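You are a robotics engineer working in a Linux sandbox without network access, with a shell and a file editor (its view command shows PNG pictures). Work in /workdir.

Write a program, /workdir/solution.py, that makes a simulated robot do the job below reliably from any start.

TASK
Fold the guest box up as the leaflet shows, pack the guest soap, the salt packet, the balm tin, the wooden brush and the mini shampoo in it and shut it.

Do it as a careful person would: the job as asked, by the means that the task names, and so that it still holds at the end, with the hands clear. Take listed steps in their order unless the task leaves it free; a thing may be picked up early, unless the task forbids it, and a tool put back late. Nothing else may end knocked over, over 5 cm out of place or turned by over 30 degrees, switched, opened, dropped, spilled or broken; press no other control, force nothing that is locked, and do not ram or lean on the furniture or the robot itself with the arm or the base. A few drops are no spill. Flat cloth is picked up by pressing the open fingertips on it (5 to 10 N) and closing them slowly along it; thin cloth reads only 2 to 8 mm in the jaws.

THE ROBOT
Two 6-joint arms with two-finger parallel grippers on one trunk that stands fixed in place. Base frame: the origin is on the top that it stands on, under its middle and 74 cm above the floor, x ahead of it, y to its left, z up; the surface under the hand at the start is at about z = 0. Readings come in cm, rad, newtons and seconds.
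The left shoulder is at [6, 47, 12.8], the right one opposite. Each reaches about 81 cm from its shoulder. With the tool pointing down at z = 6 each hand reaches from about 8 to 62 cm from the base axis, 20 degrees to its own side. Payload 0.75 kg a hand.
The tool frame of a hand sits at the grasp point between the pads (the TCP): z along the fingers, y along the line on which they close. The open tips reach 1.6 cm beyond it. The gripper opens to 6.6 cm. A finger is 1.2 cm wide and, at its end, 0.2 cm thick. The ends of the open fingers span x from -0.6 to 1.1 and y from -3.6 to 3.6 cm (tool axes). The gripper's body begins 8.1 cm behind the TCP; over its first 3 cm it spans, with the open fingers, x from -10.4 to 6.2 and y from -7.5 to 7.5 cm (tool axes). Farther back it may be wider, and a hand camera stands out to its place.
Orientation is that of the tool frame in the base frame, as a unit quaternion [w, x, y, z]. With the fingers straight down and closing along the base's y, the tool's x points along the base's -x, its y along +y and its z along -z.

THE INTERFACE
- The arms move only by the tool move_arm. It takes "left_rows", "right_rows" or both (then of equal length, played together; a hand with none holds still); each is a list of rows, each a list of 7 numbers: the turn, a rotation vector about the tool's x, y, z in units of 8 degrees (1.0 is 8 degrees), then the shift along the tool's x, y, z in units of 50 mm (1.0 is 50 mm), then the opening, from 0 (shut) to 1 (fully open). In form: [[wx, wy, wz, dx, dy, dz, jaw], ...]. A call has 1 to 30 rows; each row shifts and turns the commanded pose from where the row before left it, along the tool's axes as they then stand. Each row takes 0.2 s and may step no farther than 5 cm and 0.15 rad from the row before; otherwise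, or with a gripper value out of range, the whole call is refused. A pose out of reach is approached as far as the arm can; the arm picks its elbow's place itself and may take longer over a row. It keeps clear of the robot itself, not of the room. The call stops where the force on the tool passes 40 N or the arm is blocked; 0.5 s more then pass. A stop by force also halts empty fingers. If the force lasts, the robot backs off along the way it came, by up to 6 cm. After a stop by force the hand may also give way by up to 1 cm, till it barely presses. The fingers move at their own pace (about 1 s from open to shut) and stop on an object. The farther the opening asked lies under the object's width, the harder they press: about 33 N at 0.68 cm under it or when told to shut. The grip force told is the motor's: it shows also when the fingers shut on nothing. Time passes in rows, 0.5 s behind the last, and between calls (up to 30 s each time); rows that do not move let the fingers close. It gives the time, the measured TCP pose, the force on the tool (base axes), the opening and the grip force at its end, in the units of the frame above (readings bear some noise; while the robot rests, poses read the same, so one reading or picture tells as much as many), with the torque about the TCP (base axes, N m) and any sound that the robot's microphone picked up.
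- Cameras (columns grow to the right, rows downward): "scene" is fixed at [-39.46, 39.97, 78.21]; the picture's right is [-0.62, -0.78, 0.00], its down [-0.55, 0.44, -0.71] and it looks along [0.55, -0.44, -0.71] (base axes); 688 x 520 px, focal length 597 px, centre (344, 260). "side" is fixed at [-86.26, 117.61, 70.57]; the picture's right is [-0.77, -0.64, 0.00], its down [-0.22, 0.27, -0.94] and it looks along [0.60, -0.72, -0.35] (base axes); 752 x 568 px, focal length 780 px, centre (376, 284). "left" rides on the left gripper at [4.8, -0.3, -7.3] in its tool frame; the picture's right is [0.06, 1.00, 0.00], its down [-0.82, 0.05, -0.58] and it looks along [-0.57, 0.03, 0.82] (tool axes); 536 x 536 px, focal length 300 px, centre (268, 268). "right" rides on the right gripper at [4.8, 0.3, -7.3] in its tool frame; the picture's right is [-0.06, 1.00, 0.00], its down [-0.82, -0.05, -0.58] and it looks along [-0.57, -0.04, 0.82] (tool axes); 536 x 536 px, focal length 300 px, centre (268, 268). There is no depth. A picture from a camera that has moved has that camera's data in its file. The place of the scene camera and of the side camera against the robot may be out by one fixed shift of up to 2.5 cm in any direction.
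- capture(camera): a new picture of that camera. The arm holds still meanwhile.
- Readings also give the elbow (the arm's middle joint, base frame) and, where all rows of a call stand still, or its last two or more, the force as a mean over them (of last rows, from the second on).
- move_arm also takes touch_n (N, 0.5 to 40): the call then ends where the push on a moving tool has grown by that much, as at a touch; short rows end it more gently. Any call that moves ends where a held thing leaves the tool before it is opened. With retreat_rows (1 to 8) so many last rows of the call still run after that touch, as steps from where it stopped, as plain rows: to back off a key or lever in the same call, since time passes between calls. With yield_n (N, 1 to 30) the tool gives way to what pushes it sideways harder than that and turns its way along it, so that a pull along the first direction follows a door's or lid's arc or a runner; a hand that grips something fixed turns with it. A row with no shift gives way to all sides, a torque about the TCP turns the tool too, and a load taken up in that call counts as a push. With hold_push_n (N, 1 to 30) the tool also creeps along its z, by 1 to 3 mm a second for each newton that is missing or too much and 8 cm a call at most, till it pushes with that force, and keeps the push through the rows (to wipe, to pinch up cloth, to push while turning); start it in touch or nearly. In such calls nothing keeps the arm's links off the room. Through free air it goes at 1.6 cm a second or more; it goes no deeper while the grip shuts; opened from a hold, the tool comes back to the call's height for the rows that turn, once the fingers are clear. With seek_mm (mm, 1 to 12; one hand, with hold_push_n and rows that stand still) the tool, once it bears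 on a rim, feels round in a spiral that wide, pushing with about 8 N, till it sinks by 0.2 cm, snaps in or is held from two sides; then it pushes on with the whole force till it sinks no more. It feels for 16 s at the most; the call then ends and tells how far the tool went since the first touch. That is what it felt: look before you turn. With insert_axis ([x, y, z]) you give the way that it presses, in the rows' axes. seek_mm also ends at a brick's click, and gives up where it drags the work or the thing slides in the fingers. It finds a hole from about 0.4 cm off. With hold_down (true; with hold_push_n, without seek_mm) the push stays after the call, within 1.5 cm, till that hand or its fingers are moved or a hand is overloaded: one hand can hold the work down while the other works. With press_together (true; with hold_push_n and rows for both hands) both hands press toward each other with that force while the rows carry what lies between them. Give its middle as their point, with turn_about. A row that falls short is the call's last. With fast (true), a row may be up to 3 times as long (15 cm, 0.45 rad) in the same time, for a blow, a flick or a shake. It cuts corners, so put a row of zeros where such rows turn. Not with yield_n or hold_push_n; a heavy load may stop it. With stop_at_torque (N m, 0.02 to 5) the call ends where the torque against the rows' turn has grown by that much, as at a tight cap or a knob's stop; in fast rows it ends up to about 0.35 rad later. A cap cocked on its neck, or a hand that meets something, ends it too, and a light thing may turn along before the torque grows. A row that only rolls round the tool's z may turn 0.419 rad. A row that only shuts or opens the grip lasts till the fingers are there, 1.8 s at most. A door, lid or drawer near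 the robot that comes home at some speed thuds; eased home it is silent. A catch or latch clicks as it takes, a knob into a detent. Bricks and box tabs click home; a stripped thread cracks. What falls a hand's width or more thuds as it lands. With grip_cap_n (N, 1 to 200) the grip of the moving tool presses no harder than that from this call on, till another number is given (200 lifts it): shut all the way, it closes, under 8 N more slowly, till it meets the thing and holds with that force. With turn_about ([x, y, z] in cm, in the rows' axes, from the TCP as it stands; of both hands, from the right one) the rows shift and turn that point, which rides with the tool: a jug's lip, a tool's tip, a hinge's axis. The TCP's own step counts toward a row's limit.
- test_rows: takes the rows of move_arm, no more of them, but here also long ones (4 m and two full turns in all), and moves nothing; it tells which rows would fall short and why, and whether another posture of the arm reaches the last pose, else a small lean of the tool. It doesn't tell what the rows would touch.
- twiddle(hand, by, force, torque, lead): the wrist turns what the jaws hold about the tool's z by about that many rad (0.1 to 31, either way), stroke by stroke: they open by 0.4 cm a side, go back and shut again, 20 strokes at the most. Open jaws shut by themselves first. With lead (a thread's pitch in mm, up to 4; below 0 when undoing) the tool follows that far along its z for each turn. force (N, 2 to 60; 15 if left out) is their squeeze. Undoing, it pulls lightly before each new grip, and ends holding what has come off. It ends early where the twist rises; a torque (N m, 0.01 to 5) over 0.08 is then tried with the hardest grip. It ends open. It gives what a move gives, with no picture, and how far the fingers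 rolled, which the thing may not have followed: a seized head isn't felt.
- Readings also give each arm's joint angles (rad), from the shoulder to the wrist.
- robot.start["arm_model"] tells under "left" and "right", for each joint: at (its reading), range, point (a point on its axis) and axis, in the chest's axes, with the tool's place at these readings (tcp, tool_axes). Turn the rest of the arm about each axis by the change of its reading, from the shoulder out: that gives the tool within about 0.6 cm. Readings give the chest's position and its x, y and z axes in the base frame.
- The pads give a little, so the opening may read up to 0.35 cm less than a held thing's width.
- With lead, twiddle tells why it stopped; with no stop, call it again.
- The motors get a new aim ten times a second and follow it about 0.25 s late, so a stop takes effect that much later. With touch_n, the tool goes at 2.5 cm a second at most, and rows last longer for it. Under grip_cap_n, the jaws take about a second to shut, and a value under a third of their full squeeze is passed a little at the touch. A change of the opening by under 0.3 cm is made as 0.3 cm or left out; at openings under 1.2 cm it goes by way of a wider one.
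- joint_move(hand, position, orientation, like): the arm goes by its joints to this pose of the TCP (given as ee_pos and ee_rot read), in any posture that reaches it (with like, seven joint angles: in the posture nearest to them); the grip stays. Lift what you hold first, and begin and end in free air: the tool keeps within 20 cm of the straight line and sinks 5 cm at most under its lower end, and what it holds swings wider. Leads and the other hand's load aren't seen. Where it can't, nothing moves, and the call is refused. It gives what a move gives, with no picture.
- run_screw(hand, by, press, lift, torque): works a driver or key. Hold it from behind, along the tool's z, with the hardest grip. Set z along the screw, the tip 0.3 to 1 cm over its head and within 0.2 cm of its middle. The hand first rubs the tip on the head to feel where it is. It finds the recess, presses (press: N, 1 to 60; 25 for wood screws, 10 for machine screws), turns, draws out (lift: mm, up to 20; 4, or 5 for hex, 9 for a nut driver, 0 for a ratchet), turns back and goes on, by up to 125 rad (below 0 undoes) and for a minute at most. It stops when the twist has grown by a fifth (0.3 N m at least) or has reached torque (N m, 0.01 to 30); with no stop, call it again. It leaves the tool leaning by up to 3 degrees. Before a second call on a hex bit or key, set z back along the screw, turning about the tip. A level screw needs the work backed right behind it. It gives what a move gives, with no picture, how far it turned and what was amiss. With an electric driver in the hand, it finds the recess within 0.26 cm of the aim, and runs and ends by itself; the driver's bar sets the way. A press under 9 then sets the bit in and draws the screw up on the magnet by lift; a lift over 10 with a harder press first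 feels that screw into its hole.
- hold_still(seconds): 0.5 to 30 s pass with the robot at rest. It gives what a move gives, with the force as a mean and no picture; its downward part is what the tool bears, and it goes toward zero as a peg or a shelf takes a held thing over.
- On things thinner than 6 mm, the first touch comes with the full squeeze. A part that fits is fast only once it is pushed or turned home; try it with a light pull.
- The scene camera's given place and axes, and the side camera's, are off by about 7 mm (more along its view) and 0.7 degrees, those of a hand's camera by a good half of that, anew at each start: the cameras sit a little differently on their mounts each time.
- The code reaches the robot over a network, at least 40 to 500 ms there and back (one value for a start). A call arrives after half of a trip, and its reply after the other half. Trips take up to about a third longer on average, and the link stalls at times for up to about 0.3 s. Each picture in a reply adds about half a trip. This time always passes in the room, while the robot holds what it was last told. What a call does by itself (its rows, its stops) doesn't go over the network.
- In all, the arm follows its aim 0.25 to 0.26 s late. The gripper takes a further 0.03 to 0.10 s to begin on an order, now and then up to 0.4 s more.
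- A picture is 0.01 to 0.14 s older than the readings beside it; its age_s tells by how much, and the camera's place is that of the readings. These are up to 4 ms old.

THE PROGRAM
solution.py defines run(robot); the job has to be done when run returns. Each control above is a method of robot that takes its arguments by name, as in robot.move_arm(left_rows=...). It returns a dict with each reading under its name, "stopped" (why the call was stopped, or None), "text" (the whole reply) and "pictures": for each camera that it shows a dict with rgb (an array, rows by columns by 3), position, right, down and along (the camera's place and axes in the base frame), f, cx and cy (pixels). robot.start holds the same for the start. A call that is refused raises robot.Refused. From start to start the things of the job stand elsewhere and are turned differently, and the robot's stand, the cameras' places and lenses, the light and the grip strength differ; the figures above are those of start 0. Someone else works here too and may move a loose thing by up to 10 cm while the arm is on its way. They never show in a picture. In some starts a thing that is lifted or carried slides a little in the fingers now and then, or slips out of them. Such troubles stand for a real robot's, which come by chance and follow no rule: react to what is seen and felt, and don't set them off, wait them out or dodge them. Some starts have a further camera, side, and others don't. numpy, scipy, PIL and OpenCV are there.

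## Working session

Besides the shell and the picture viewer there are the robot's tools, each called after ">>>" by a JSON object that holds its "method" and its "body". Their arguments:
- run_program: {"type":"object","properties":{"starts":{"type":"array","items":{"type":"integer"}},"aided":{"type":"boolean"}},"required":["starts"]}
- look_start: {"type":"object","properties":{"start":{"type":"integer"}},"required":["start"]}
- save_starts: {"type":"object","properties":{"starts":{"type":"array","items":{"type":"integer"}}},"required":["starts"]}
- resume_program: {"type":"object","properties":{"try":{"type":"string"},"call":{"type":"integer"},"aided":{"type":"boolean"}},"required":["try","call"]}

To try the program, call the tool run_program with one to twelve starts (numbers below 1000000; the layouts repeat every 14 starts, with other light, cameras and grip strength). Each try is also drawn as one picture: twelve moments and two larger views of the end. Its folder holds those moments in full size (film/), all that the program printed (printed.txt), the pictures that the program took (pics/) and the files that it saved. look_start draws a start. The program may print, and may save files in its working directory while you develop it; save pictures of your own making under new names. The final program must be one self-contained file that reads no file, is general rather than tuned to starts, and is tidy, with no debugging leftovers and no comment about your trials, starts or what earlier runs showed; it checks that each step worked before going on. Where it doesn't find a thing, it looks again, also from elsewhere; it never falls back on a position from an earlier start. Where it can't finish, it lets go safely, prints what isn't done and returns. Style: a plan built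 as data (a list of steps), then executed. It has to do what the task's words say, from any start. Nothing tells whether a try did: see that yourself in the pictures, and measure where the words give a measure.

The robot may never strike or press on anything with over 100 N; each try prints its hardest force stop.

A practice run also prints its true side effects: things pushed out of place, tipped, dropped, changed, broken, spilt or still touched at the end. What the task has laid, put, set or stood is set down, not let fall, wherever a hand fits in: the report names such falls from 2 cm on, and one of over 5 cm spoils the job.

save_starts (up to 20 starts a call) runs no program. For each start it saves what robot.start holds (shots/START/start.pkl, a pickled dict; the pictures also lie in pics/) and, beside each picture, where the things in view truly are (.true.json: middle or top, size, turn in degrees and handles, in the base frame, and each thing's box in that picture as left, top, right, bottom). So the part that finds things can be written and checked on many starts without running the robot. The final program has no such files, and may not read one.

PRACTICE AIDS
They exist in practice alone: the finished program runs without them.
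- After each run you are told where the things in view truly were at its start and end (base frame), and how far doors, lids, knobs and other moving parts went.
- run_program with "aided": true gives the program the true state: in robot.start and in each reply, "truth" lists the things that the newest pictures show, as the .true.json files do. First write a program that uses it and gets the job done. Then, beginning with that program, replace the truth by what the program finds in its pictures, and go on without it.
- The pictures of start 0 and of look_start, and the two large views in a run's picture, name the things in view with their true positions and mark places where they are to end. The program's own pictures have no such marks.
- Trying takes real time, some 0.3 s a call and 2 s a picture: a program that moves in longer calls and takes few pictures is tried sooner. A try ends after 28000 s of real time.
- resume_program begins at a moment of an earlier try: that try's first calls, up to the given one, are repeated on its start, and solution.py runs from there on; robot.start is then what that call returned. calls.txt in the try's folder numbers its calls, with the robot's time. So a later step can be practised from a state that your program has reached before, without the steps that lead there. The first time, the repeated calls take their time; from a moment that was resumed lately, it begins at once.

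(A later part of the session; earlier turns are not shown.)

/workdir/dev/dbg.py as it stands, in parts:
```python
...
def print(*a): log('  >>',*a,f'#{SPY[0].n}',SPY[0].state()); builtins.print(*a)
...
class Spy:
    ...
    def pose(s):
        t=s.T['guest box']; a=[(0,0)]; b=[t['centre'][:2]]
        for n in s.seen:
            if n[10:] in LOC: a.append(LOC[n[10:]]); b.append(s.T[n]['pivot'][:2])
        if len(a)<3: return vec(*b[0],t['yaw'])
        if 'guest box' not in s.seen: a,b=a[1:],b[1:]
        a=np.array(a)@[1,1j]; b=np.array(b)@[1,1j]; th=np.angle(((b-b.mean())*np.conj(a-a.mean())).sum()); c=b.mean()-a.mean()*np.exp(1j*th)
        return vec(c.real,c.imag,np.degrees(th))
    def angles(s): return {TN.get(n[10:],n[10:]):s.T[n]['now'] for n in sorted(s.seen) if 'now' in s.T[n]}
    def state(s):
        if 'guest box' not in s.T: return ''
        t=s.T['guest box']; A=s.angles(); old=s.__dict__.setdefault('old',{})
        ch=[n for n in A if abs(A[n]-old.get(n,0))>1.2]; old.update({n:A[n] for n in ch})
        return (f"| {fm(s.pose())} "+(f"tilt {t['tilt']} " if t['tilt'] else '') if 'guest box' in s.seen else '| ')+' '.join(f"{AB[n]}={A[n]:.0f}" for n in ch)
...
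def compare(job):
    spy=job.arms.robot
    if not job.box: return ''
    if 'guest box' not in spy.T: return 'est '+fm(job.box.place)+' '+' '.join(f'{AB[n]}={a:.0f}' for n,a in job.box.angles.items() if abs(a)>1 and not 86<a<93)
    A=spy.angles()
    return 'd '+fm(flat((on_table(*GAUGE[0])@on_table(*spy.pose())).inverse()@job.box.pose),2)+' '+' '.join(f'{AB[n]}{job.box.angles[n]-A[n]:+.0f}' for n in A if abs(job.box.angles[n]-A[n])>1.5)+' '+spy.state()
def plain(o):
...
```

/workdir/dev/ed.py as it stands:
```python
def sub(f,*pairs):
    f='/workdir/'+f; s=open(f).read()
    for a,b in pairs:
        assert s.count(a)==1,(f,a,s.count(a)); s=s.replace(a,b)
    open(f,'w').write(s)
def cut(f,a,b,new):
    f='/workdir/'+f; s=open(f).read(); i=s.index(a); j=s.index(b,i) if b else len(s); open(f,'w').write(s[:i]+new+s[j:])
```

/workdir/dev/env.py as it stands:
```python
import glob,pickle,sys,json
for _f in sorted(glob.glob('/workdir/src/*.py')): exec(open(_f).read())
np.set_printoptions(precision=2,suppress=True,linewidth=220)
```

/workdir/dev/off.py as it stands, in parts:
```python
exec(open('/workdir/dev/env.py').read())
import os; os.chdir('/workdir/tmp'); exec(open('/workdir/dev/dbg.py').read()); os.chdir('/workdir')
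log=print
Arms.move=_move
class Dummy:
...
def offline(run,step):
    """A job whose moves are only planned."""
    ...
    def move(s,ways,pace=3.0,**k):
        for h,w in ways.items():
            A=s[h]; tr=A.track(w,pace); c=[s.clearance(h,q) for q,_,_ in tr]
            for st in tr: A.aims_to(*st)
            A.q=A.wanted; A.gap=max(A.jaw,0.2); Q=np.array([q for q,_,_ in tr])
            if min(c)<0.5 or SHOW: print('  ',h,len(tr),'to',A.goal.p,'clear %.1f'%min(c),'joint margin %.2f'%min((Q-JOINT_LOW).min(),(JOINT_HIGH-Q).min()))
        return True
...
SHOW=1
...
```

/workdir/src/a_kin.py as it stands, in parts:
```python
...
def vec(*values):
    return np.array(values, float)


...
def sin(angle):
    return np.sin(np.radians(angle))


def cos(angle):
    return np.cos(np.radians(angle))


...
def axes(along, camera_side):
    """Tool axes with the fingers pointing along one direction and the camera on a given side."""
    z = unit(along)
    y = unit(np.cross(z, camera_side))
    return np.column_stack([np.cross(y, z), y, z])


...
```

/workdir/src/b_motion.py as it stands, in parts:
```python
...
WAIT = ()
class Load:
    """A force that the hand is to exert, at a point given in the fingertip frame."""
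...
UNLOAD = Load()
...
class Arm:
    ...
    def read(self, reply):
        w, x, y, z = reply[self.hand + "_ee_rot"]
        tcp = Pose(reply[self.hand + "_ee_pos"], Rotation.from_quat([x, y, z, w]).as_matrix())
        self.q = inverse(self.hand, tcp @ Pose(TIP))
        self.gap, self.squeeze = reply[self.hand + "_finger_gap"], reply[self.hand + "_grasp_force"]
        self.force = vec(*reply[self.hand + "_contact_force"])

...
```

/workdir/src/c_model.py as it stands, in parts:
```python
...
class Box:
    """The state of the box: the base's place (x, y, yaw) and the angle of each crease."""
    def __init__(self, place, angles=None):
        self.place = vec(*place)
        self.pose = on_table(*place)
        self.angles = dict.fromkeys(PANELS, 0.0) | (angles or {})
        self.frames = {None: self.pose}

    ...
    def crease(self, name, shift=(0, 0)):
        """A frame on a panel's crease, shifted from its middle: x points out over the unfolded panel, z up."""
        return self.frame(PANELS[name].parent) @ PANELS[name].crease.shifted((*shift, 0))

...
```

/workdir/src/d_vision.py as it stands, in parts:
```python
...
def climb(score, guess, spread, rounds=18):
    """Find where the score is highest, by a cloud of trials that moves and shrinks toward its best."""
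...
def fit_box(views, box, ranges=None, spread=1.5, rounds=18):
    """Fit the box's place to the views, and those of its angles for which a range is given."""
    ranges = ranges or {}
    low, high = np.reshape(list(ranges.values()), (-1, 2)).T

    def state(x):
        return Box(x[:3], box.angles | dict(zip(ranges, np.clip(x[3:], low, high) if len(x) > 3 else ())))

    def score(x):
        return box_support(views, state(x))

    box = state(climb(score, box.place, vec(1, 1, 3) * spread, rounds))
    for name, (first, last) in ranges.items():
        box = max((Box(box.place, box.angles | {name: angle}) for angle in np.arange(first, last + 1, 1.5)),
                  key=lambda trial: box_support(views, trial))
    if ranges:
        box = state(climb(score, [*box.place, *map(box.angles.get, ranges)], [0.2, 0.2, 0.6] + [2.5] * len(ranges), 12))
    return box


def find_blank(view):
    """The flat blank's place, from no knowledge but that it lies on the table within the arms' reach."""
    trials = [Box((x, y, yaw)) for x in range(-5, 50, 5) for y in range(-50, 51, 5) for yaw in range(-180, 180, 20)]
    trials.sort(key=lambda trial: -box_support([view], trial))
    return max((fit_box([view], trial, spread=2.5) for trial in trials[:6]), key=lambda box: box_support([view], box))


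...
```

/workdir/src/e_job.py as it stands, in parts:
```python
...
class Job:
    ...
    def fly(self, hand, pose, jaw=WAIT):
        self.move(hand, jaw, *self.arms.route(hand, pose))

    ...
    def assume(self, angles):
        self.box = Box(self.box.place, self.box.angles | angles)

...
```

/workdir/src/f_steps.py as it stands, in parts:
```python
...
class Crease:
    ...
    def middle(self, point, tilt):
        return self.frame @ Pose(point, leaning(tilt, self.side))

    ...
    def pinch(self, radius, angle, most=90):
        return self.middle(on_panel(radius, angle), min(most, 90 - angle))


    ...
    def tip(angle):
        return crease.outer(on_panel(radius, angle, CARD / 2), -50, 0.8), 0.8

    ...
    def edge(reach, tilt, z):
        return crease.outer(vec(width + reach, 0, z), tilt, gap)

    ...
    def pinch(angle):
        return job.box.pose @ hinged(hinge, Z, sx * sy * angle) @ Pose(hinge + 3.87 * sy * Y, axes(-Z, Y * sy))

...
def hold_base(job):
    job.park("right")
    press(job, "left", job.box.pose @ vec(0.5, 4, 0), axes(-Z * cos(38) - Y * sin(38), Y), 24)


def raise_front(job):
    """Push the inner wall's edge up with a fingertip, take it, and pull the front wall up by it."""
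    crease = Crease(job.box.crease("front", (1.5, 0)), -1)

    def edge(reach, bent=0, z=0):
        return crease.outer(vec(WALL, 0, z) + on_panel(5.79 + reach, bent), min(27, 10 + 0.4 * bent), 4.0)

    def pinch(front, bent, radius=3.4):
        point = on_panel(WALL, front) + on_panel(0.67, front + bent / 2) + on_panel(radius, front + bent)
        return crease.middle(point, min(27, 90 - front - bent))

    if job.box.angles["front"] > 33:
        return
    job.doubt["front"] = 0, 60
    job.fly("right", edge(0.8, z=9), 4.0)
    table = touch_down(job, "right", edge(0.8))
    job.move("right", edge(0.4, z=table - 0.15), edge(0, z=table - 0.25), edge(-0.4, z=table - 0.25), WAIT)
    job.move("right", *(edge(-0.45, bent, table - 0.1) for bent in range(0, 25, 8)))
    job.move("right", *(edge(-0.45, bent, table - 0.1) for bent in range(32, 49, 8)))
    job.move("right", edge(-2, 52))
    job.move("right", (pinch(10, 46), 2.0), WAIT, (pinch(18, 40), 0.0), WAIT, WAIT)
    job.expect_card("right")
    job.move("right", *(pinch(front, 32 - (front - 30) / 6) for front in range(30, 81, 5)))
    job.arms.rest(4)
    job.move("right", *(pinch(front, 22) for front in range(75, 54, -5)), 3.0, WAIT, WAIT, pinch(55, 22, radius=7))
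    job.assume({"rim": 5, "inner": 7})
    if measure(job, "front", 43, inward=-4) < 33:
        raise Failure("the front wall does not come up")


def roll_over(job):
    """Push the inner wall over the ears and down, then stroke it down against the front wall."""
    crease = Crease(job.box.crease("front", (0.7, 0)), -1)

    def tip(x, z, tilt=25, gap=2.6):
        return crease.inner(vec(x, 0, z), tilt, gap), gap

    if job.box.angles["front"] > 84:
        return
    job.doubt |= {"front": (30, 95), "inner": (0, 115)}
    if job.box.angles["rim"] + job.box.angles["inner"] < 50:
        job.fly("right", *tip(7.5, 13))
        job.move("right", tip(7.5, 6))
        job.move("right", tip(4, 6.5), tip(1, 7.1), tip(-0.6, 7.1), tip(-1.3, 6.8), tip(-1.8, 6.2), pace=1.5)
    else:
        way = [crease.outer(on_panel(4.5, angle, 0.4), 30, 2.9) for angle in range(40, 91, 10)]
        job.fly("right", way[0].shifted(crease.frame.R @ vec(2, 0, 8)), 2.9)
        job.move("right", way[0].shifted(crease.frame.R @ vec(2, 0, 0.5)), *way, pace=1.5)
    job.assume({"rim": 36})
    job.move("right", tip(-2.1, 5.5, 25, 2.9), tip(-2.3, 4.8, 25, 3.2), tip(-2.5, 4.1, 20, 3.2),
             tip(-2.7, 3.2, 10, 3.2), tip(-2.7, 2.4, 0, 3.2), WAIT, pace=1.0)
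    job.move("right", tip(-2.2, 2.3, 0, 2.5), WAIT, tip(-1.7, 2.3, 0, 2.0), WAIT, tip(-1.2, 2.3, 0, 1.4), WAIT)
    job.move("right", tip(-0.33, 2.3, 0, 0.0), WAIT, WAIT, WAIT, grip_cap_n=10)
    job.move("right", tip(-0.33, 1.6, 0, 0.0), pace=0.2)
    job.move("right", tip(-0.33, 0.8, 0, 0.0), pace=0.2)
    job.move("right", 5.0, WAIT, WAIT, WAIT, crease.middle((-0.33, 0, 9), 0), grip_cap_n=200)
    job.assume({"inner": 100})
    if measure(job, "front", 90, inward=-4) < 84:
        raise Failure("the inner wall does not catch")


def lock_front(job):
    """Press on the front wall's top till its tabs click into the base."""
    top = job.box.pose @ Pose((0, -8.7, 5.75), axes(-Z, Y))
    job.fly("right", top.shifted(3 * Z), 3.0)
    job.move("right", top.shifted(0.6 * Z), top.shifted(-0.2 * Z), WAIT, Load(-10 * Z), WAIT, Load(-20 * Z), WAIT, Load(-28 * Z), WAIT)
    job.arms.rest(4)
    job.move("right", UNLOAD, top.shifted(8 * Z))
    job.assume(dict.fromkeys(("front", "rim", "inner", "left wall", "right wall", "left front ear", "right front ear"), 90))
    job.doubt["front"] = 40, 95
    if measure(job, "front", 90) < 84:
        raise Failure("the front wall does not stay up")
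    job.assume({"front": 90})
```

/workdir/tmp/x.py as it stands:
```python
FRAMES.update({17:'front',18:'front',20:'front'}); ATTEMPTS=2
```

>>> {"method": "resume_program", "body": {"try": "100_start9", "call": 198, "aided": true}}

```text
start 9: the program ran to its end; ended at 669 s after 58 calls; force stops 3, the hardest at 53 N; side effects: none; picture: runs/101_start9/film.png
truly, at the start (base frame, cm): guest box middle [8.6, -19.5, 0.2], turned 7.0 degrees; guest soap middle [45.6, -41.9, 1.1], turned 110.0 degrees; guest box inside top [8.5, -19.3, 0.3], turned 7.0 degrees; salt packet middle [35.2, 16.9, 1.1], turned -168.0 degrees; balm tin middle [28.5, -47.0, 1.0], turned 154.0 degrees; wooden brush middle [3.5, 31.1, 1.1], turned 7.0 degrees; mini shampoo middle [25.4, 15.0, 1.1], turned 78.0 degrees; pocket tissue pack middle [54.0, 37.0, 5.3], turned -98.0 degrees; bath salts jar middle [55.0, -54.0, 5.5], turned -90.0 degrees; bubble bath bottle middle [56.0, -64.0, 11.5], turned -104.0 degrees; guest box right front ear middle [22.2, -29.7, 0.2], turned to -0.0 degrees (shut 90.0, open 0.0); guest box inner wall middle [10.7, -37.1, 0.2], turned to -0.0 degrees (shut 90.0, open 0.0); guest box wall top middle [10.3, -34.2, 0.2], turned to -0.0 degrees (shut 90.0, open 0.0); guest box front wall middle [10.0, -31.2, 0.2], turned to -0.0 degrees (shut 90.0, open 0.0); guest box leaflet middle [43.6, -11.8, 13.3], turned -84.0 degrees; guest box right side middle [20.8, -18.0, 0.2], turned to 0.0 degrees (shut 90.0, open 0.0)
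truly, at the end (base frame, cm): guest box middle [15.1, -15.2, 0.2], turned 11.0 degrees; guest soap middle [45.6, -41.9, 1.1], turned 110.0 degrees; guest box inside top [15.0, -15.0, 0.3], turned 11.0 degrees; salt packet middle [35.2, 16.9, 1.1], turned -168.0 degrees; balm tin middle [28.5, -47.0, 1.0], turned 154.0 degrees; wooden brush middle [3.5, 31.1, 1.1], turned 7.0 degrees; mini shampoo middle [25.9, 15.2, 1.1], turned 87.0 degrees; guest box inner wall middle [17.8, -29.1, 6.3], turned to 2.4 degrees (shut 90.0, open 0.0); guest box right back ear middle [20.1, -5.3, 2.9], turned to 90.8 degrees (shut 90.0, open 0.0); guest box left back ear middle [6.6, -7.8, 3.0], turned to 89.7 degrees (shut 90.0, open 0.0); guest box back wall middle [12.8, -3.6, 0.2], turned to -0.0 degrees (shut 90.0, open 0.0); guest box wall top middle [17.7, -28.6, 3.4], turned to 44.3 degrees (shut 90.0, open 0.0); guest box right side middle [24.7, -13.4, 2.8], turned to 87.2 degrees (shut 90.0, open 0.0); guest box left side middle [5.4, -17.1, 2.8], turned to 86.8 degrees (shut 90.0, open 0.0); guest box front wall middle [17.2, -26.4, 1.6], turned to 33.4 degrees (shut 90.0, open 0.0); guest box right front ear middle [23.5, -22.6, 2.9], turned to 88.5 degrees (shut 90.0, open 0.0)
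truly, parts that move: guest box right front ear turns from 90 (shut) to 0 (open) degrees: -0 at the start, -27.8 to 150.7 on the way, 88.5 at the end; guest box inner wall turns from 90 (shut) to 0 (open) degrees: -0 at the start, -0 to 17.6 on the way, 2.4 at the end; guest box wall top turns from 90 (shut) to 0 (open) degrees: -0 at the start, -0 to 105.6 on the way, 44.3 at the end; guest box front wall turns from 90 (shut) to 0 (open) degrees: -0 at the start, -0 to 77.7 on the way, 33.4 at the end; guest box right side turns from 90 (shut) to 0 (open) degrees: 0 at the start, 0 to 148.3 on the way, 87.2 at the end; guest box lid flap turns from 90 (shut) to 0 (open) degrees: 0 at the start, 0 to 0.7 on the way, -0 at the end; guest box left front ear turns from 90 (shut) to 0 (open) degrees: -0 at the start, -24.8 to 150.6 on the way, 87.5 at the end; guest box left side turns from 90 (shut) to 0 (open) degrees: 0 at the start, 0 to 147 on the way, 86.8 at the end
roll the front wall over the ears and lock it: the right arm was stopped
roll the front wall over the ears and lock it: the right arm was stopped
Not done: roll the front wall over the ears and lock it; fold the lid's right wing; fold the lid's left wing and its flap; pack the guest soap; pack the salt packet; pack the balm tin; pack the wooden brush; pack the mini shampoo; shut the lid
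```

>>> {"method": "resume_program", "body": {"try": "100_start3", "call": 166, "aided": true}}

```text
start 3: the program ran to its end; ended at 659 s after 74 calls; force stops 1, the hardest at 43 N; side effects: none; picture: runs/102_start3/film.png
truly, at the start (base frame, cm): guest box middle [13.0, -17.2, 0.2], turned 10.0 degrees; guest soap middle [29.5, -39.2, 1.1], turned -18.0 degrees; guest box inside top [13.0, -17.0, 0.3], turned 10.0 degrees; salt packet middle [21.0, 25.8, 1.1], turned -44.0 degrees; balm tin middle [28.0, -47.7, 1.0], turned -97.0 degrees; wooden brush middle [9.6, 29.0, 1.1], turned -165.0 degrees; mini shampoo middle [20.7, 35.8, 1.1], turned -94.0 degrees; guest box leaflet middle [42.9, -9.6, 13.3], turned -96.0 degrees; guest box right back ear middle [23.1, -3.4, 0.2], turned to 0.0 degrees (shut 90.0, open 0.0); guest box right lid wing middle [20.0, 7.9, 0.2], turned to 0.0 degrees (shut 90.0, open 0.0); guest box right side middle [25.1, -15.0, 0.2], turned to 0.0 degrees (shut 90.0, open 0.0); guest box back wall middle [10.9, -5.5, 0.2], turned to -0.0 degrees (shut 90.0, open 0.0); guest box lid middle [8.9, 5.6, 0.2], turned to 0.0 degrees (shut 90.0, open 0.0); guest box right front ear middle [27.2, -26.6, 0.2], turned to -0.0 degrees (shut 90.0, open 0.0); bath salts jar middle [55.0, -54.0, 5.5], turned -90.0 degrees; guest box lid flap middle [7.0, 16.3, 0.2], turned to 0.0 degrees (shut 90.0, open 0.0)
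truly, at the end (base frame, cm): guest box middle [15.8, -16.2, 0.2], turned 13.0 degrees; guest soap middle [29.5, -39.2, 1.1], turned -18.0 degrees; guest box inside top [15.7, -16.0, 0.3], turned 13.0 degrees; salt packet middle [21.0, 25.8, 1.1], turned -44.0 degrees; balm tin middle [28.0, -47.7, 1.0], turned -97.0 degrees; wooden brush middle [9.6, 29.0, 1.1], turned -165.0 degrees; mini shampoo middle [20.7, 35.8, 1.1], turned -94.0 degrees; guest box inner wall middle [18.2, -27.1, 5.8], turned to 64.9 degrees (shut 90.0, open 0.0); guest box wall top middle [18.6, -29.1, 4.0], turned to 37.5 degrees (shut 90.0, open 0.0); guest box front wall middle [18.2, -27.1, 1.9], turned to 40.7 degrees (shut 90.0, open 0.0); guest box left front ear middle [11.0, -26.4, 2.9], turned to 88.2 degrees (shut 90.0, open 0.0); guest box right front ear middle [24.4, -23.4, 3.0], turned to 88.2 degrees (shut 90.0, open 0.0); guest box left side middle [6.2, -18.3, 2.8], turned to 87.6 degrees (shut 90.0, open 0.0); guest box right side middle [25.3, -14.0, 2.8], turned to 86.8 degrees (shut 90.0, open 0.0); guest box left back ear middle [7.2, -9.0, 2.9], turned to 89.7 degrees (shut 90.0, open 0.0); guest box right back ear middle [20.5, -5.8, 3.0], turned to 84.6 degrees (shut 90.0, open 0.0)
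truly, parts that move: guest box right back ear turns from 90 (shut) to 0 (open) degrees: 0 at the start, -27.9 to 153.5 on the way, 84.6 at the end; guest box right lid wing turns from 90 (shut) to 0 (open) degrees: 0 at the start, 0 to 1.1 on the way, 0.9 at the end; guest box right side turns from 90 (shut) to 0 (open) degrees: 0 at the start, 0 to 148.3 on the way, 86.8 at the end; guest box back wall turns from 90 (shut) to 0 (open) degrees: -0 at the start, -1.5 to 1.5 on the way, -0 at the end; guest box lid turns from 90 (shut) to 0 (open) degrees: 0 at the start, -0.5 to 0 on the way, -0.1 at the end; guest box right front ear turns from 90 (shut) to 0 (open) degrees: -0 at the start, -27.8 to 150.3 on the way, 88.2 at the end; guest box lid flap turns from 90 (shut) to 0 (open) degrees: 0 at the start, 0 to 1.9 on the way, 0 at the end; guest box inner wall turns from 90 (shut) to 0 (open) degrees: -0 at the start, -0 to 113.2 on the way, 64.9 at the end
roll the front wall over the ears and lock it: the right arm was stopped
roll the front wall over the ears and lock it: the front wall does not stay up
Not done: roll the front wall over the ears and lock it; fold the lid's right wing; fold the lid's left wing and its flap; pack the guest soap; pack the salt packet; pack the balm tin; pack the wooden brush; pack the mini shampoo; shut the lid
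```

```bash
cd /workdir && dev/lg 2 | grep -v "r at 9\.[89]" | cut -c1-170
```

```text
runs/101_start9/
  #208 r at 9.1 1.6 0.1 err 0.4 0.1 0.2 F 14 -11 20 gap 4.22 5 | 14.5 -16.7 12.9 
  #209 r at 8.8 1.6 2.3 err 0.5 0.1 -0.2 F 9 -1 -1 gap 4.18 4 | 14.5 -16.7 12.9 FW=5 IW=5 WT=5
  #210 r at 7.5 1.6 4.4 err 0.4 0.1 -0.2 F 3 1 -3 gap 4.07 2 | 14.5 -16.6 12.9 FW=14 IW=11 WT=12
  #211 r at 6.4 1.8 3.9 err 0.6 0.3 0.1 F 8 -0 6 gap 4.14 3 | 14.5 -16.6 12.9 FW=8 IW=16 WT=23
  #212 r at 7.2 1.3 4.9 err -0.1 -0.2 -0.0 F -5 0 -6 gap 0.3 22 | 14.5 -16.6 12.9 FW=20 IW=13
  #213 r at 0.3 1.5 9.1 err 0.2 -0.0 -0.1 F 4 -3 -4 gap 0.19 22 | 14.5 -16.6 12.9 tilt 1 FW=76 IW=8 WT=18
  #215 r at 5.0 1.5 11.6 err 0.1 -0.0 -0.2 F -1 -0 -2 gap 3.0 0 | 14.6 -16.6 12.9 FW=42 IW=4 WT=10
  #216 r at 4.4 0.6 16.0 err 0.1 0.1 0.1 F 1 -3 -2 gap 6.61 0 | 14.6 -16.6 13.0 LFE=88
17 #218 raise_fron d -0.12 -0.16 0.02 IW+3 RS-5 WT-5 | 14.6 -16.6 13.0 
  #219 r at 8.7 0.7 12.4 err 0.0 0.0 -0.1 F -0 2 0 gap 2.58 0 | 14.6 -16.6 12.9 
  #220 r at 8.9 0.7 5.7 err 0.3 0.0 0.2 F 6 -3 9 gap 2.51 0 | 14.6 -16.6 12.9 FW=14 IW=18 WT=36
  #221 r at -0.6 0.9 5.9 err 0.0 0.2 0.3 F 3 -1 6 gap 2.58 0 | 14.6 -16.6 12.8 FW=52 IW=14 WT=94
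   !! #222 ['stopped in row 3 (right hand): the force on the tool passed its limit at 53 N (the readings are from after the stop); the commanded pose is now the measured 
  #222 r at -0.9 0.8 5.7 err 0.0 0.0 0.0 F 5 -1 10 gap 3.15 0 | 14.6 -16.6 13.0 IW=7 LFE=94 WT=106
  >> roll the front wall over the ears and lock it: the right arm was stopped #222 | 14.6 -16.6 13.0 
  #224 r at 1.3 0.8 15.0 err 0.1 0.1 -0.2 F -1 0 -1 gap 4.67 0 | 14.2 -15.1 12.6 IW=5 LFE=87 RS=87 WT=57
  #227 l at -16.5 0.8 9.4 err -0.1 0.0 -0.1 F 0 -0 -2 gap 1.48 0 | 13.9 -14.9 12.4 FW=32
  #229 l at -55.7 14.5 36.3 err 0.0 -0.1 0.0 F -0 -0 -1 gap 1.48 0 | 13.9 -14.9 12.4 
  #230 r at 6.7 -0.0 36.5 err 0.2 -0.2 0.0 F 1 -1 -2 gap 4.67 0 | 13.9 -14.9 12.4 
  #232 r at -10.6 0.3 15.8 err 0.2 0.0 -0.1 F -1 0 2 gap 6.57 0 | 13.9 -14.9 12.4 
   recovered #234 d 0.13 -0.18 0.11 FW+10 IW+11 LFE+2 RFE+2 WT-21 | 13.9 -14.9 12.4 
15 #240 tow_by_sid d -0.00 -0.27 0.25 FW+10 IW+11 LFE+2 RFE+2 | 14.8 -17.4 12.4 
16 #248 hold_base d -0.25 -0.28 0.37 FW+10 LFE+2 RFE+2 RS-5 WT-21 | 15.1 -17.4 12.3 RS=92
  #249 r at 4.4 0.8 11.2 err -0.0 0.1 -0.1 F -0 3 1 gap 2.89 0 | 15.1 -17.4 12.3 
   !! #250 ['stopped in row 12 (right hand): the force on the tool passed its limit at 45 N (the readings are from after the stop); the commanded pose is now the measured
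  #250 r at 0.8 1.0 5.4 err 0.0 0.0 0.0 F 1 -2 -1 gap 2.89 2 | 15.1 -17.3 12.6 FW=66 IW=0 WT=28
  >> roll the front wall over the ears and lock it: the right arm was stopped #250 | 15.1 -17.3 12.6 
  >> Not done: roll the front wall over the ears and lock it; fold the lid's right wing; fold the lid's left wing and its flap; pack the guest soap; pack the salt packet;
  #252 l at -16.5 1.1 9.4 err -0.1 0.2 -0.1 F -0 -0 -2 gap 1.48 0 | 15.1 -15.3 11.1 tilt 2 BW=1 FW=39 IW=2 RS=87 WT=44
  #255 r at 3.2 0.9 14.6 err -0.1 0.0 -0.1 F 0 0 -2 gap 4.33 0 | 15.1 -15.2 10.9 BW=-0 FW=33
END 668
runs/102_start3/
  #175 r at 8.9 1.7 0.2 err 0.2 0.2 0.2 F 7 -4 8 gap 4.05 2 | 15.3 -16.1 13.6 
  #176 r at 8.8 1.5 2.4 err 0.5 0.0 -0.2 F 6 2 -2 gap 4.07 3 | 15.3 -16.1 13.5 FW=6 IW=4 WT=5
  #177 r at 7.3 1.5 4.5 err 0.2 0.0 -0.1 F 3 1 -4 gap 4.03 2 | 15.3 -16.1 13.7 FW=16 IW=10 WT=11
  #178 r at 6.2 1.6 3.9 err 0.4 0.1 0.1 F 4 0 2 gap 4.03 2 | 15.3 -16.1 13.7 FW=18 IW=11 WT=12
  #179 r at 7.0 1.2 4.9 err -0.4 -0.3 -0.1 F -10 1 -8 gap 0.27 33 | 15.3 -16.1 13.3 FW=23 IW=19 RS=87
  #180 r at 0.1 1.4 9.1 err 0.0 -0.1 -0.1 F 4 -0 -7 gap 0.19 33 | 15.3 -16.2 13.4 tilt 1 BW=1 FW=79 IW=13 WT=9
  #182 r at 5.0 1.6 11.5 err 0.1 0.1 -0.3 F -0 1 -2 gap 2.98 0 | 15.3 -16.1 13.6 BW=0 FW=43 IW=7 WT=2
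  #183 r at 4.3 0.5 15.9 err -0.0 -0.0 -0.0 F 1 -2 -1 gap 6.59 0 | 15.3 -16.1 13.5 LFE=88
17 #185 raise_fron d -0.15 -0.02 0.17 WT+3 | 15.3 -16.1 13.5 
  #186 r at 8.7 0.6 12.3 err 0.1 -0.1 -0.1 F -1 3 1 gap 2.58 0 | 15.3 -16.1 13.4 
  #187 r at 8.9 0.6 5.7 err 0.3 -0.1 0.2 F 7 -2 8 gap 2.54 0 | 15.3 -16.1 13.4 FW=14 IW=34 WT=18
  #188 r at -0.7 0.9 6.4 err -0.1 0.2 0.7 F 6 -3 19 gap 2.58 0 | 15.3 -16.1 13.6 FW=86 IW=10 WT=1
  #189 r at -0.9 0.8 2.5 err 0.2 0.1 0.1 F 5 -2 0 gap 3.21 1 | 15.3 -16.1 13.6 FW=81 IW=14 WT=3
  #190 r at -0.2 0.8 2.3 err 0.3 0.1 -0.0 F 1 1 5 gap 1.51 3 | 15.3 -16.1 13.6 
  #191 r at 0.1 0.8 2.3 err 0.5 0.1 -0.0 F 4 1 7 gap 0.27 14 | 15.3 -16.1 13.6 FW=86 IW=8 WT=-2
  #192 r at -0.1 0.8 2.3 err 0.3 0.1 0.7 F 9 -5 32 gap 0.23 13 | 15.3 -16.1 13.6 FW=89 IW=5 LFE=90 RFE=90 WT=-5
   !! #193 ['stopped in row 4 (right hand): the force on the tool passed its limit at 43 N (the readings are from after the stop); the commanded pose is now the measured 
  #193 r at -0.0 0.8 2.3 err 0.0 0.0 0.0 F 4 -2 13 gap 0.23 12 | 15.3 -16.1 13.6 IW=7 WT=-6
  >> roll the front wall over the ears and lock it: the right arm was stopped #193 | 15.3 -16.1 13.6 
  #195 r at 0.0 0.9 12.0 err 0.0 0.2 -0.2 F -0 0 -2 gap 1.74 0 | 15.3 -16.1 13.5 FW=49 IW=19 RFE=88 WT=1
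  #198 l at -16.3 0.6 9.5 err -0.1 -0.2 -0.1 F -0 -0 -3 gap 1.49 0 | 15.8 -16.1 13.7 FW=47 LFE=88
  #200 l at -55.3 13.3 36.7 err 0.1 0.1 0.0 F 0 -1 -3 gap 1.49 0 | 15.8 -16.1 13.5 
  #201 r at 7.4 -0.4 36.1 err 0.1 0.1 -0.1 F -0 -1 -2 gap 1.74 0 | 15.8 -16.1 13.5 
  #203 r at -8.7 1.1 16.0 err 0.1 0.1 0.1 F 0 1 2 gap 6.57 0 | 15.8 -16.1 13.5 
   recovered #205 d -0.02 -0.02 -0.06 FW-13 IW-19 WT+35 | 15.8 -16.1 13.5 
16 #211 hold_base d -0.36 -0.01 0.22 FW-13 RS-6 WT+35 | 16.1 -16.0 13.2 RS=92
  #212 r at 8.7 0.6 12.4 err 0.0 -0.1 -0.0 F -0 2 1 gap 2.56 0 | 16.1 -16.0 13.4 
  #213 r at 8.7 0.6 5.6 err 0.0 -0.1 0.1 F 1 -0 1 gap 2.56 0 | 16.1 -16.0 13.4 
  #214 r at -0.4 0.8 5.9 err 0.3 0.1 0.2 F 7 -1 8 gap 2.52 0 | 16.1 -16.0 13.4 FW=90 IW=40 LFE=90 RFE=90 WT=27
  #215 r at -1.4 1.0 2.8 err -0.3 0.3 0.4 F 0 0 4 gap 3.07 3 | 16.1 -16.0 13.4 IW=74 WT=68
   !! #216 ['stopped in row 4 (right hand): the held thing left the tool; the commanded pose is now the measured one']
  #218 r at -0.7 0.9 2.4 err -0.2 0.2 0.1 F -4 2 2 gap 1.32 2 | 16.0 -15.8 13.1 IW=106 WT=66
  #219 r at -0.4 0.8 2.4 err -0.1 0.1 0.1 F -3 3 1 gap 0.84 18 | 16.0 -15.9 12.9 IW=113 RBE=89
  #220 r at -0.4 0.9 2.2 err -0.1 0.2 0.6 F 5 -3 22 gap 0.84 19 | 16.0 -15.9 12.9 
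  #221 r at -0.4 1.0 1.7 err -0.1 0.3 0.9 F 6 -4 24 gap 0.86 18 | 16.0 -15.9 13.0 
  #222 r at -0.3 0.8 8.9 err 0.1 0.1 -0.1 F -0 0 -2 gap 4.98 0 | 16.1 -16.4 13.0 FW=52 IW=61 LFE=88 RBE=85 RFE=88 RS=87 WT=33
  #223 r at 4.0 0.6 16.0 err 0.0 0.0 0.1 F 1 -3 -1 gap 6.57 0 | 16.1 -16.4 13.1 
18 #225 roll_over d -0.06 -3.00 0.09 FW+42 IW+54 RBE+5 WT+3 | 16.1 -16.4 13.1 
19 #227 let_go d -0.06 -3.00 0.12 FW+42 IW+54 RBE+5 WT+3 | 16.1 -16.4 13.0 
  #228 r at -0.3 -0.1 8.5 err 0.1 -0.1 -0.1 F -2 2 0 gap 2.98 0 | 16.1 -16.4 13.0 
  #229 r at 0.2 -0.6 4.8 err 0.6 -0.6 -0.6 F 0 1 4 gap 2.98 0 | 15.7 -16.3 12.5 FW=39 IW=75 WT=42
  #231 r at -0.4 0.1 13.6 err 0.1 0.1 0.0 F -1 1 -1 gap 2.98 0 | 15.8 -16.2 12.5 FW=41 IW=65 WT=38
  #232 r at -1.4 -0.3 15.8 err 0.0 0.0 -0.1 F -2 2 1 gap 6.57 0 | 15.8 -16.2 12.5 
  >> roll the front wall over the ears and lock it: the front wall does not stay up #234 | 15.8 -16.2 12.5 
  >> Not done: roll the front wall over the ears and lock it; fold the lid's right wing; fold the lid's left wing and its flap; pack the guest soap; pack the salt packet;
  #236 l at -60.8 12.4 36.9 err -0.0 -0.0 -0.0 F -1 1 -1 gap 1.49 0 | 15.8 -16.2 12.5 
  #239 r at -1.3 -0.4 15.7 err 0.1 -0.1 -0.1 F -0 -0 -0 gap 6.57 0 | 15.8 -16.2 12.5 
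END 659
```

```bash
cd /workdir && ls runs/102_start3/*.png; python3 -c "
import cv2,numpy as np
a=cv2.imread('runs/102_start3/c184_right.png'); b=cv2.imread('runs/102_start3/c185_scene.png')[130:310,340:540]
b=cv2.resize(b,None,fx=536/180,fy=536/180,interpolation=cv2.INTER_CUBIC)
cv2.imwrite('tmp/a.png',np.hstack([a,b[:536]]))"
```

```text
runs/102_start3/c184_right.png
runs/102_start3/c185_scene.png
runs/102_start3/c202_scene.png
runs/102_start3/c204_right.png
runs/102_start3/c205_scene.png
runs/102_start3/c224_right.png
runs/102_start3/c225_scene.png
runs/102_start3/c233_right.png
runs/102_start3/c234_scene.png
runs/102_start3/film.png
```

View /workdir/tmp/a.png

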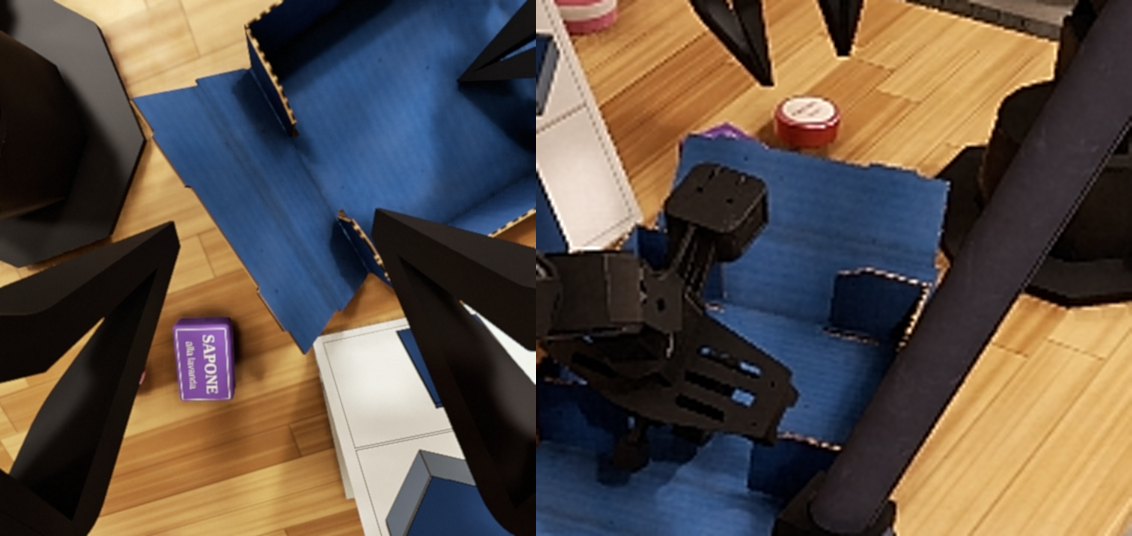

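```bash
cd /workdir && python3 - <<'EOF'
exec(open('/workdir/dev/ed.py').read())
sub('src/f_steps.py',
('job.box.pose @ vec(0.5, 4, 0), axes(-Z * cos(38) - Y * sin(38), Y), 24)','job.box.pose @ (4 * Y), job.box.pose.R @ axes(-Z * cos(38) - Y * sin(38), Y), 24)'),
('''    job.move("right", *(edge(-0.45, bent, table - 0.1) for bent in range(0, 25, 8)))
    job.move("right", *(edge(-0.45, bent, table - 0.1) for bent in range(32, 49, 8)))
    job.move("right", edge(-2, 52))
    job.move("right", (pinch(10, 46), 2.0), WAIT, (pinch(18, 40), 0.0), WAIT, WAIT)
''','''    job.move("right", *(edge(-0.55, bent, table - 0.1) for bent in range(0, 49, 8)), edge(-2, 52),
             (pinch(12, 44), 2.0), WAIT, (pinch(20, 38), 0.0), WAIT, WAIT)
'''),
('edge(-0.4, z=table - 0.25)','edge(-0.5, z=table - 0.25)'),
('''    job.assume({"rim": 5, "inner": 7})
''','''    job.assume({"inner": 6})
'''),
('''    job.doubt |= {"front": (30, 95), "inner": (0, 115)}
    if job.box.angles["rim"] + job.box.angles["inner"] < 50:
        job.fly("right", *tip(7.5, 13))
        job.move("right", tip(7.5, 6))
''','''    job.doubt |= FRONT_RANGES
    if job.box.angles["inner"] < 30:
        job.fly("right", *tip(9.2, 13, 15))
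        job.move("right", tip(9.2, 6, 15), tip(7, 5.7))
'''),
('''    job.assume({"rim": 36})
''',''),
('''             tip(-2.7, 3.2, 10, 3.2), tip(-2.7, 2.4, 0, 3.2), WAIT, pace=1.0)
    job.move("right", tip(-2.2, 2.3, 0, 2.5), WAIT, tip(-1.7, 2.3, 0, 2.0), WAIT, tip(-1.2, 2.3, 0, 1.4), WAIT)
    job.move("right", tip(-0.33, 2.3, 0, 0.0), WAIT, WAIT, WAIT, grip_cap_n=10)
    job.move("right", tip(-0.33, 1.6, 0, 0.0), pace=0.2)
    job.move("right", tip(-0.33, 0.8, 0, 0.0), pace=0.2)
    job.move("right", 5.0, WAIT, WAIT, WAIT, crease.middle((-0.33, 0, 9), 0), grip_cap_n=200)
    job.assume({"inner": 100})
''','''             tip(-2.7, 3.2, 10, 3.2), tip(-2.8, 2.2, 0, 3.2), tip(-2.8, 1.5, 0, 3.2), WAIT, pace=1.0)
    job.move("right", tip(-2.3, 1.5, 0, 2.5), WAIT, tip(-1.8, 1.5, 0, 2.0), WAIT, tip(-1.3, 1.5, 0, 1.4), WAIT,
             tip(-0.33, 1.5, 0, 0.0), WAIT, WAIT, WAIT)
    job.move("right", tip(-0.33, 1.0, 0, 0.0), WAIT, WAIT)
    job.move("right", 5.0, WAIT, WAIT, WAIT, crease.middle((-0.33, 0, 9), 0))
    job.assume({"inner": 90})
'''),
('''def raise_front(job):''','''FRONT_RANGES = {"front": (25, 93), "inner": (0, 91)}


def raise_front(job):'''),
('("front", "rim", "inner", "left wall"','("front", "inner", "left wall"'),
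('    job.doubt["front"] = 40, 95\n','    job.doubt |= FRONT_RANGES\n'))
sub('src/c_model.py',('''        self.frames = {None''','''        self.angles["rim"] = self.angles["inner"]       # the rim's two creases are taken to bend alike
        self.frames = {None'''))
cut('src/d_vision.py','    box = state(climb(score, box.place','def find_blank','''    place = climb(score, box.place, vec(1, 1, 3) * spread, rounds)
    if not ranges:
        return state(place)
    grid = np.linspace(low, high, min(60, int(200 ** (1 / len(ranges))))).T
    guess = max((np.r_[spot, angles] for spot in (box.place, place) for angles in product(*grid)), key=score)
    return state(climb(score, guess, [0.25, 0.25, 0.7] + [2.5] * len(ranges), 14))


''')
sub('dev/dbg.py',("for n in A if abs(job.box.angles[n]-A[n])>1.5)","for n in A if n!='rim' and abs(job.box.angles[n]-A[n])>2.5)"))
EOF
python3 - <<'EOF'
exec(open('/workdir/dev/off.py').read())
job=offline('102_start3',18)
job.look=lambda *a,**k:None
for pl in ((14.7,-16.8,13),(14,-17.5,10),(14,-17.5,16),(15.4,-16,16)):
  job=offline('100_start3',16); job.look=lambda *a,**k:None; job.box=Box(pl,job.box.angles); SHOW=0
  touch_down=lambda job,h,p:(job.move(h,p),0)[1]
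  try: hold_base(job); raise_front(job); roll_over(job); job.assume({'front':50,'inner':50}); roll_over(job); print('ok',pl)
  except Failure as e: print(pl,e)
EOF
dev/mk 100_start5:16 --last 20 --loud 18,20 -x tmp/x.py
```

```text
resume 100_start5 call 167 [476.7]Traceback (most recent call last):
  File "<stdin>", line 7, in <module>
  File "<string>", line 5, in print
AttributeError: 'NoneType' object has no attribute 'n'
```

```bash
cd /workdir && sed -i 's/^log=print$/log=print=builtins.print/' dev/off.py && python3 - <<'EOF'
exec(open('/workdir/dev/off.py').read())
for pl in ((14.7,-16.8,13),(14,-17.5,10),(14,-17.5,16),(15.4,-16,16)):
  job=offline('100_start3',16); job.look=lambda *a,**k:None; job.box=Box(pl,job.box.angles); SHOW=0
  touch_down=lambda job,h,p:(job.move(h,p),0)[1]
  try: hold_base(job); raise_front(job); roll_over(job); job.assume({'front':50,'inner':50}); roll_over(job); print('ok',pl)
  except Failure as e: print(pl,e)
EOF
```

```text
ok (14.7, -16.8, 13)
   right 5 to [ 17.7  -34.44   5.3 ] clear 0.4 joint margin 0.37
ok (14, -17.5, 10)
ok (14, -17.5, 16)
ok (15.4, -16, 16)
```

>>> {"method": "resume_program", "body": {"try": "100_start5", "call": 167, "aided": true}}

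```text
start 5: the program ran to its end; ended at 588 s after 61 calls; force stops 2, the hardest at 40 N; side effects: none; picture: runs/103_start5/film.png
truly, at the start (base frame, cm): guest box middle [6.8, -19.9, 0.2], turned 14.0 degrees; guest soap middle [27.7, -54.9, 1.1], turned 61.0 degrees; guest box inside top [6.8, -19.7, 0.3], turned 14.0 degrees; salt packet middle [14.6, 19.5, 1.1], turned -40.0 degrees; balm tin middle [19.9, -44.6, 1.0], turned 18.0 degrees; wooden brush middle [37.0, 6.3, 1.1], turned 43.0 degrees; mini shampoo middle [31.2, 27.0, 1.1], turned -160.0 degrees; pocket tissue pack middle [54.0, 37.0, 5.3], turned -98.0 degrees; guest box right front ear middle [21.6, -28.3, 0.2], turned to -0.0 degrees (shut 90.0, open 0.0); bath salts jar middle [55.0, -54.0, 5.5], turned -90.0 degrees; guest box leaflet middle [48.5, -20.8, 13.3], turned -88.0 degrees; guest box inner wall middle [11.1, -37.1, 0.2], turned to -0.0 degrees (shut 90.0, open 0.0); guest box wall top middle [10.4, -34.3, 0.2], turned to -0.0 degrees (shut 90.0, open 0.0); bubble bath bottle middle [56.0, -64.0, 11.5], turned -104.0 degrees; guest box front wall middle [9.7, -31.4, 0.2], turned to -0.0 degrees (shut 90.0, open 0.0); guest box right side middle [18.7, -16.9, 0.2], turned to 0.0 degrees (shut 90.0, open 0.0)
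truly, at the end (base frame, cm): guest box middle [13.6, -16.0, 0.2], turned 15.0 degrees; guest soap middle [27.7, -54.9, 1.1], turned 61.0 degrees; guest box inside top [13.5, -15.8, 0.3], turned 15.0 degrees; salt packet middle [15.4, 20.0, 1.1], turned -49.0 degrees; balm tin middle [19.9, -44.6, 1.0], turned 18.0 degrees; wooden brush middle [37.0, 6.3, 1.1], turned 43.0 degrees; mini shampoo middle [31.2, 27.0, 1.1], turned -160.0 degrees; guest box right back ear middle [18.0, -5.7, 3.0], turned to 89.7 degrees (shut 90.0, open 0.0); guest box inner wall middle [16.2, -26.2, 6.4], turned to 41.9 degrees (shut 90.0, open 0.0); guest box left back ear middle [4.8, -9.2, 2.9], turned to 90.2 degrees (shut 90.0, open 0.0); guest box wall top middle [16.8, -28.2, 4.5], turned to 50.2 degrees (shut 90.0, open 0.0); guest box back wall middle [10.6, -4.5, 0.2], turned to -0.0 degrees (shut 90.0, open 0.0); guest box right side middle [23.1, -13.5, 2.8], turned to 86.4 degrees (shut 90.0, open 0.0); guest box front wall middle [16.3, -26.6, 2.1], turned to 48.1 degrees (shut 90.0, open 0.0); guest box left side middle [4.1, -18.4, 2.8], turned to 87.3 degrees (shut 90.0, open 0.0); guest box right front ear middle [22.5, -22.9, 3.0], turned to 88.2 degrees (shut 90.0, open 0.0)
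truly, parts that move: guest box right front ear turns from 90 (shut) to 0 (open) degrees: -0 at the start, -26.7 to 150.4 on the way, 88.2 at the end; guest box inner wall turns from 90 (shut) to 0 (open) degrees: -0 at the start, -0 to 82.8 on the way, 41.9 at the end; guest box wall top turns from 90 (shut) to 0 (open) degrees: -0 at the start, -0 to 92.7 on the way, 50.2 at the end; guest box front wall turns from 90 (shut) to 0 (open) degrees: -0 at the start, -0 to 90.7 on the way, 48.1 at the end; guest box right side turns from 90 (shut) to 0 (open) degrees: 0 at the start, 0 to 147.6 on the way, 86.4 at the end; guest box left front ear turns from 90 (shut) to 0 (open) degrees: -0 at the start, -25.8 to 150.3 on the way, 88.3 at the end; guest box left side turns from 90 (shut) to 0 (open) degrees: 0 at the start, 0 to 147.2 on the way, 87.3 at the end; guest box back wall turns from 90 (shut) to 0 (open) degrees: -0 at the start, -2.1 to 0.3 on the way, -0 at the end
roll the front wall over the ears and lock it: the inner wall does not catch
roll the front wall over the ears and lock it: the right arm was stopped
Not done: roll the front wall over the ears and lock it; fold the lid's right wing; fold the lid's left wing and its flap; pack the guest soap; pack the salt packet; pack the balm tin; pack the wooden brush; pack the mini shampoo; shut the lid
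```

```bash
cd /workdir && dev/lg 1 | cut -c1-150
```

```text
runs/103_start5/
16 #176 hold_base d 0.03 0.12 0.26  | 13.9 -17.6 13.3 LBE=90 LFE=88 LS=87 RBE=90 RFE=88 RS=86
17 #190 raise_fron d -0.01 0.00 -0.06 FW+3 IW-4 | 13.9 -17.4 14.3 FW=39 IW=10 WT=7
  #191 r at 10.5 0.6 12.6 err 0.1 -0.1 -0.0 F 1 2 0 gap 2.6 0 | 13.9 -17.4 14.3 
  #192 r at 8.5 0.7 5.3 err 0.3 -0.0 0.1 F 5 -4 7 gap 2.56 0 | 13.9 -17.4 14.3 FW=38 IW=13 WT=10
  #193 r at -0.4 0.9 5.8 err 0.2 0.2 0.2 F 7 -0 8 gap 2.53 0 | 13.9 -17.4 14.4 FW=91 IW=24 LFE=96 RFE=96 WT=40
  #194 r at -1.4 0.8 1.7 err -0.2 0.1 0.2 F -2 -1 5 gap 3.06 1 | 13.9 -17.4 14.2 FW=88 IW=57 LFE=90 RFE=90 RS=89 WT=93
  #195 r at -0.8 0.8 1.6 err -0.5 0.1 0.1 F -8 1 1 gap 1.81 20 | 13.9 -17.4 14.2 IW=82 WT=84
  #196 r at -0.8 0.8 1.6 err -0.5 0.1 0.6 F 0 -6 30 gap 1.79 19 | 13.9 -17.4 14.2 
  #197 r at -0.3 0.7 8.8 err 0.0 0.0 -0.2 F -1 -0 -2 gap 5.0 0 | 13.9 -17.4 14.3 FW=50 IW=43 RFE=88 RS=86 WT=50
  #198 r at 3.7 0.5 16.0 err -0.0 -0.0 0.1 F 1 -3 -1 gap 6.59 0 | 13.9 -17.4 14.3 LFE=88
  >> roll the front wall over the ears and lock it: the inner wall does not catch #200 | 13.9 -17.4 14.3 
  #202 r at 3.7 0.5 16.0 err -0.0 0.0 0.0 F -1 -1 -1 gap 6.59 0 | 13.9 -17.4 14.3 
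  #205 l at -16.4 0.0 9.3 err -0.0 0.1 -0.1 F -0 1 -2 gap 1.5 0 | 13.9 -17.3 14.3 
  #207 l at -55.5 16.2 36.7 err 0.0 -0.1 0.0 F 1 -0 -2 gap 1.5 0 | 13.9 -17.3 14.3 
  #208 r at 4.7 -0.7 36.4 err -0.0 -0.1 -0.1 F 0 0 -2 gap 6.59 0 | 13.9 -17.3 14.4 
  #210 r at -8.9 0.6 15.8 err 0.0 -0.0 -0.1 F 0 0 2 gap 6.59 0 | 13.9 -17.3 14.3 
   recovered #212 d 0.05 0.14 0.04 FW+4 | 13.9 -17.3 14.3 
16 #220 hold_base d -0.00 0.24 -0.14 FW+4 | 14.0 -17.4 14.5 
  #221 r at 4.5 0.6 11.3 err 0.0 -0.1 0.0 F -0 3 -0 gap 2.89 0 | 14.0 -17.4 14.3 
   !! #222 ['stopped in row 8 (right hand): the force on the tool passed its limit at 40 N (the readings are from after the stop); the commanded pose 
  #222 r at 3.2 0.8 4.2 err 0.0 0.0 0.0 F 8 -4 14 gap 2.93 1 | 14.0 -17.3 14.6 FW=57 IW=26 LFE=111 RFE=112 RS=88 WT=88
  >> roll the front wall over the ears and lock it: the right arm was stopped #222 | 14.0 -17.3 14.6 
  >> Not done: roll the front wall over the ears and lock it; fold the lid's right wing; fold the lid's left wing and its flap; pack the guest soap; p
  #224 l at -16.4 -0.0 9.3 err -0.1 0.1 -0.1 F 0 0 -2 gap 1.5 0 | 13.8 -16.3 14.6 FW=48 IW=41 LFE=88 RFE=88 RS=86 WT=61
  #227 r at 5.9 0.8 13.5 err 0.1 -0.0 0.0 F 0 1 -3 gap 4.39 0 | 13.6 -16.0 14.4 WT=50
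END 588
```

```bash
cd /workdir && python3 - <<'EOF'
exec(open('/workdir/dev/ed.py').read())
cut('src/f_steps.py','             tip(-2.7, 3.2, 10, 3.2), tip(-2.8, 2.2','''    job.move("right", 5.0, WAIT, WAIT, WAIT, crease.middle((-0.33''','''             tip(-2.7, 3.2, 10, 3.2), tip(-2.8, 2.2, 0, 3.2), tip(-2.9, 0.6, 0, 3.2), WAIT, pace=1.0)
    job.move("right", tip(-2.3, 0.6, -6, 3.0), WAIT)
    job.move("right", tip(-1.8, 0.7, -6, 2.2), WAIT)
    job.move("right", tip(-1.2, 0.8, -6, 1.4), WAIT)
    job.move("right", tip(-0.2, 0.8, -6, 0.0), WAIT, WAIT)
    job.move("right", tip(-0.33, 0.8, 0, 0.0), WAIT, WAIT, WAIT)
    job.move("right", Load(-12 * Z), WAIT, WAIT, UNLOAD)
''')
EOF
echo "FRAMES.update({17:'front',18:'front',20:'front'}); ATTEMPTS=1" > tmp/x.py; dev/mk 103_start5:18 --last 20 --loud 18,20 -x tmp/x.py
```

```text
resume 103_start5 call 190 [518.7]
```

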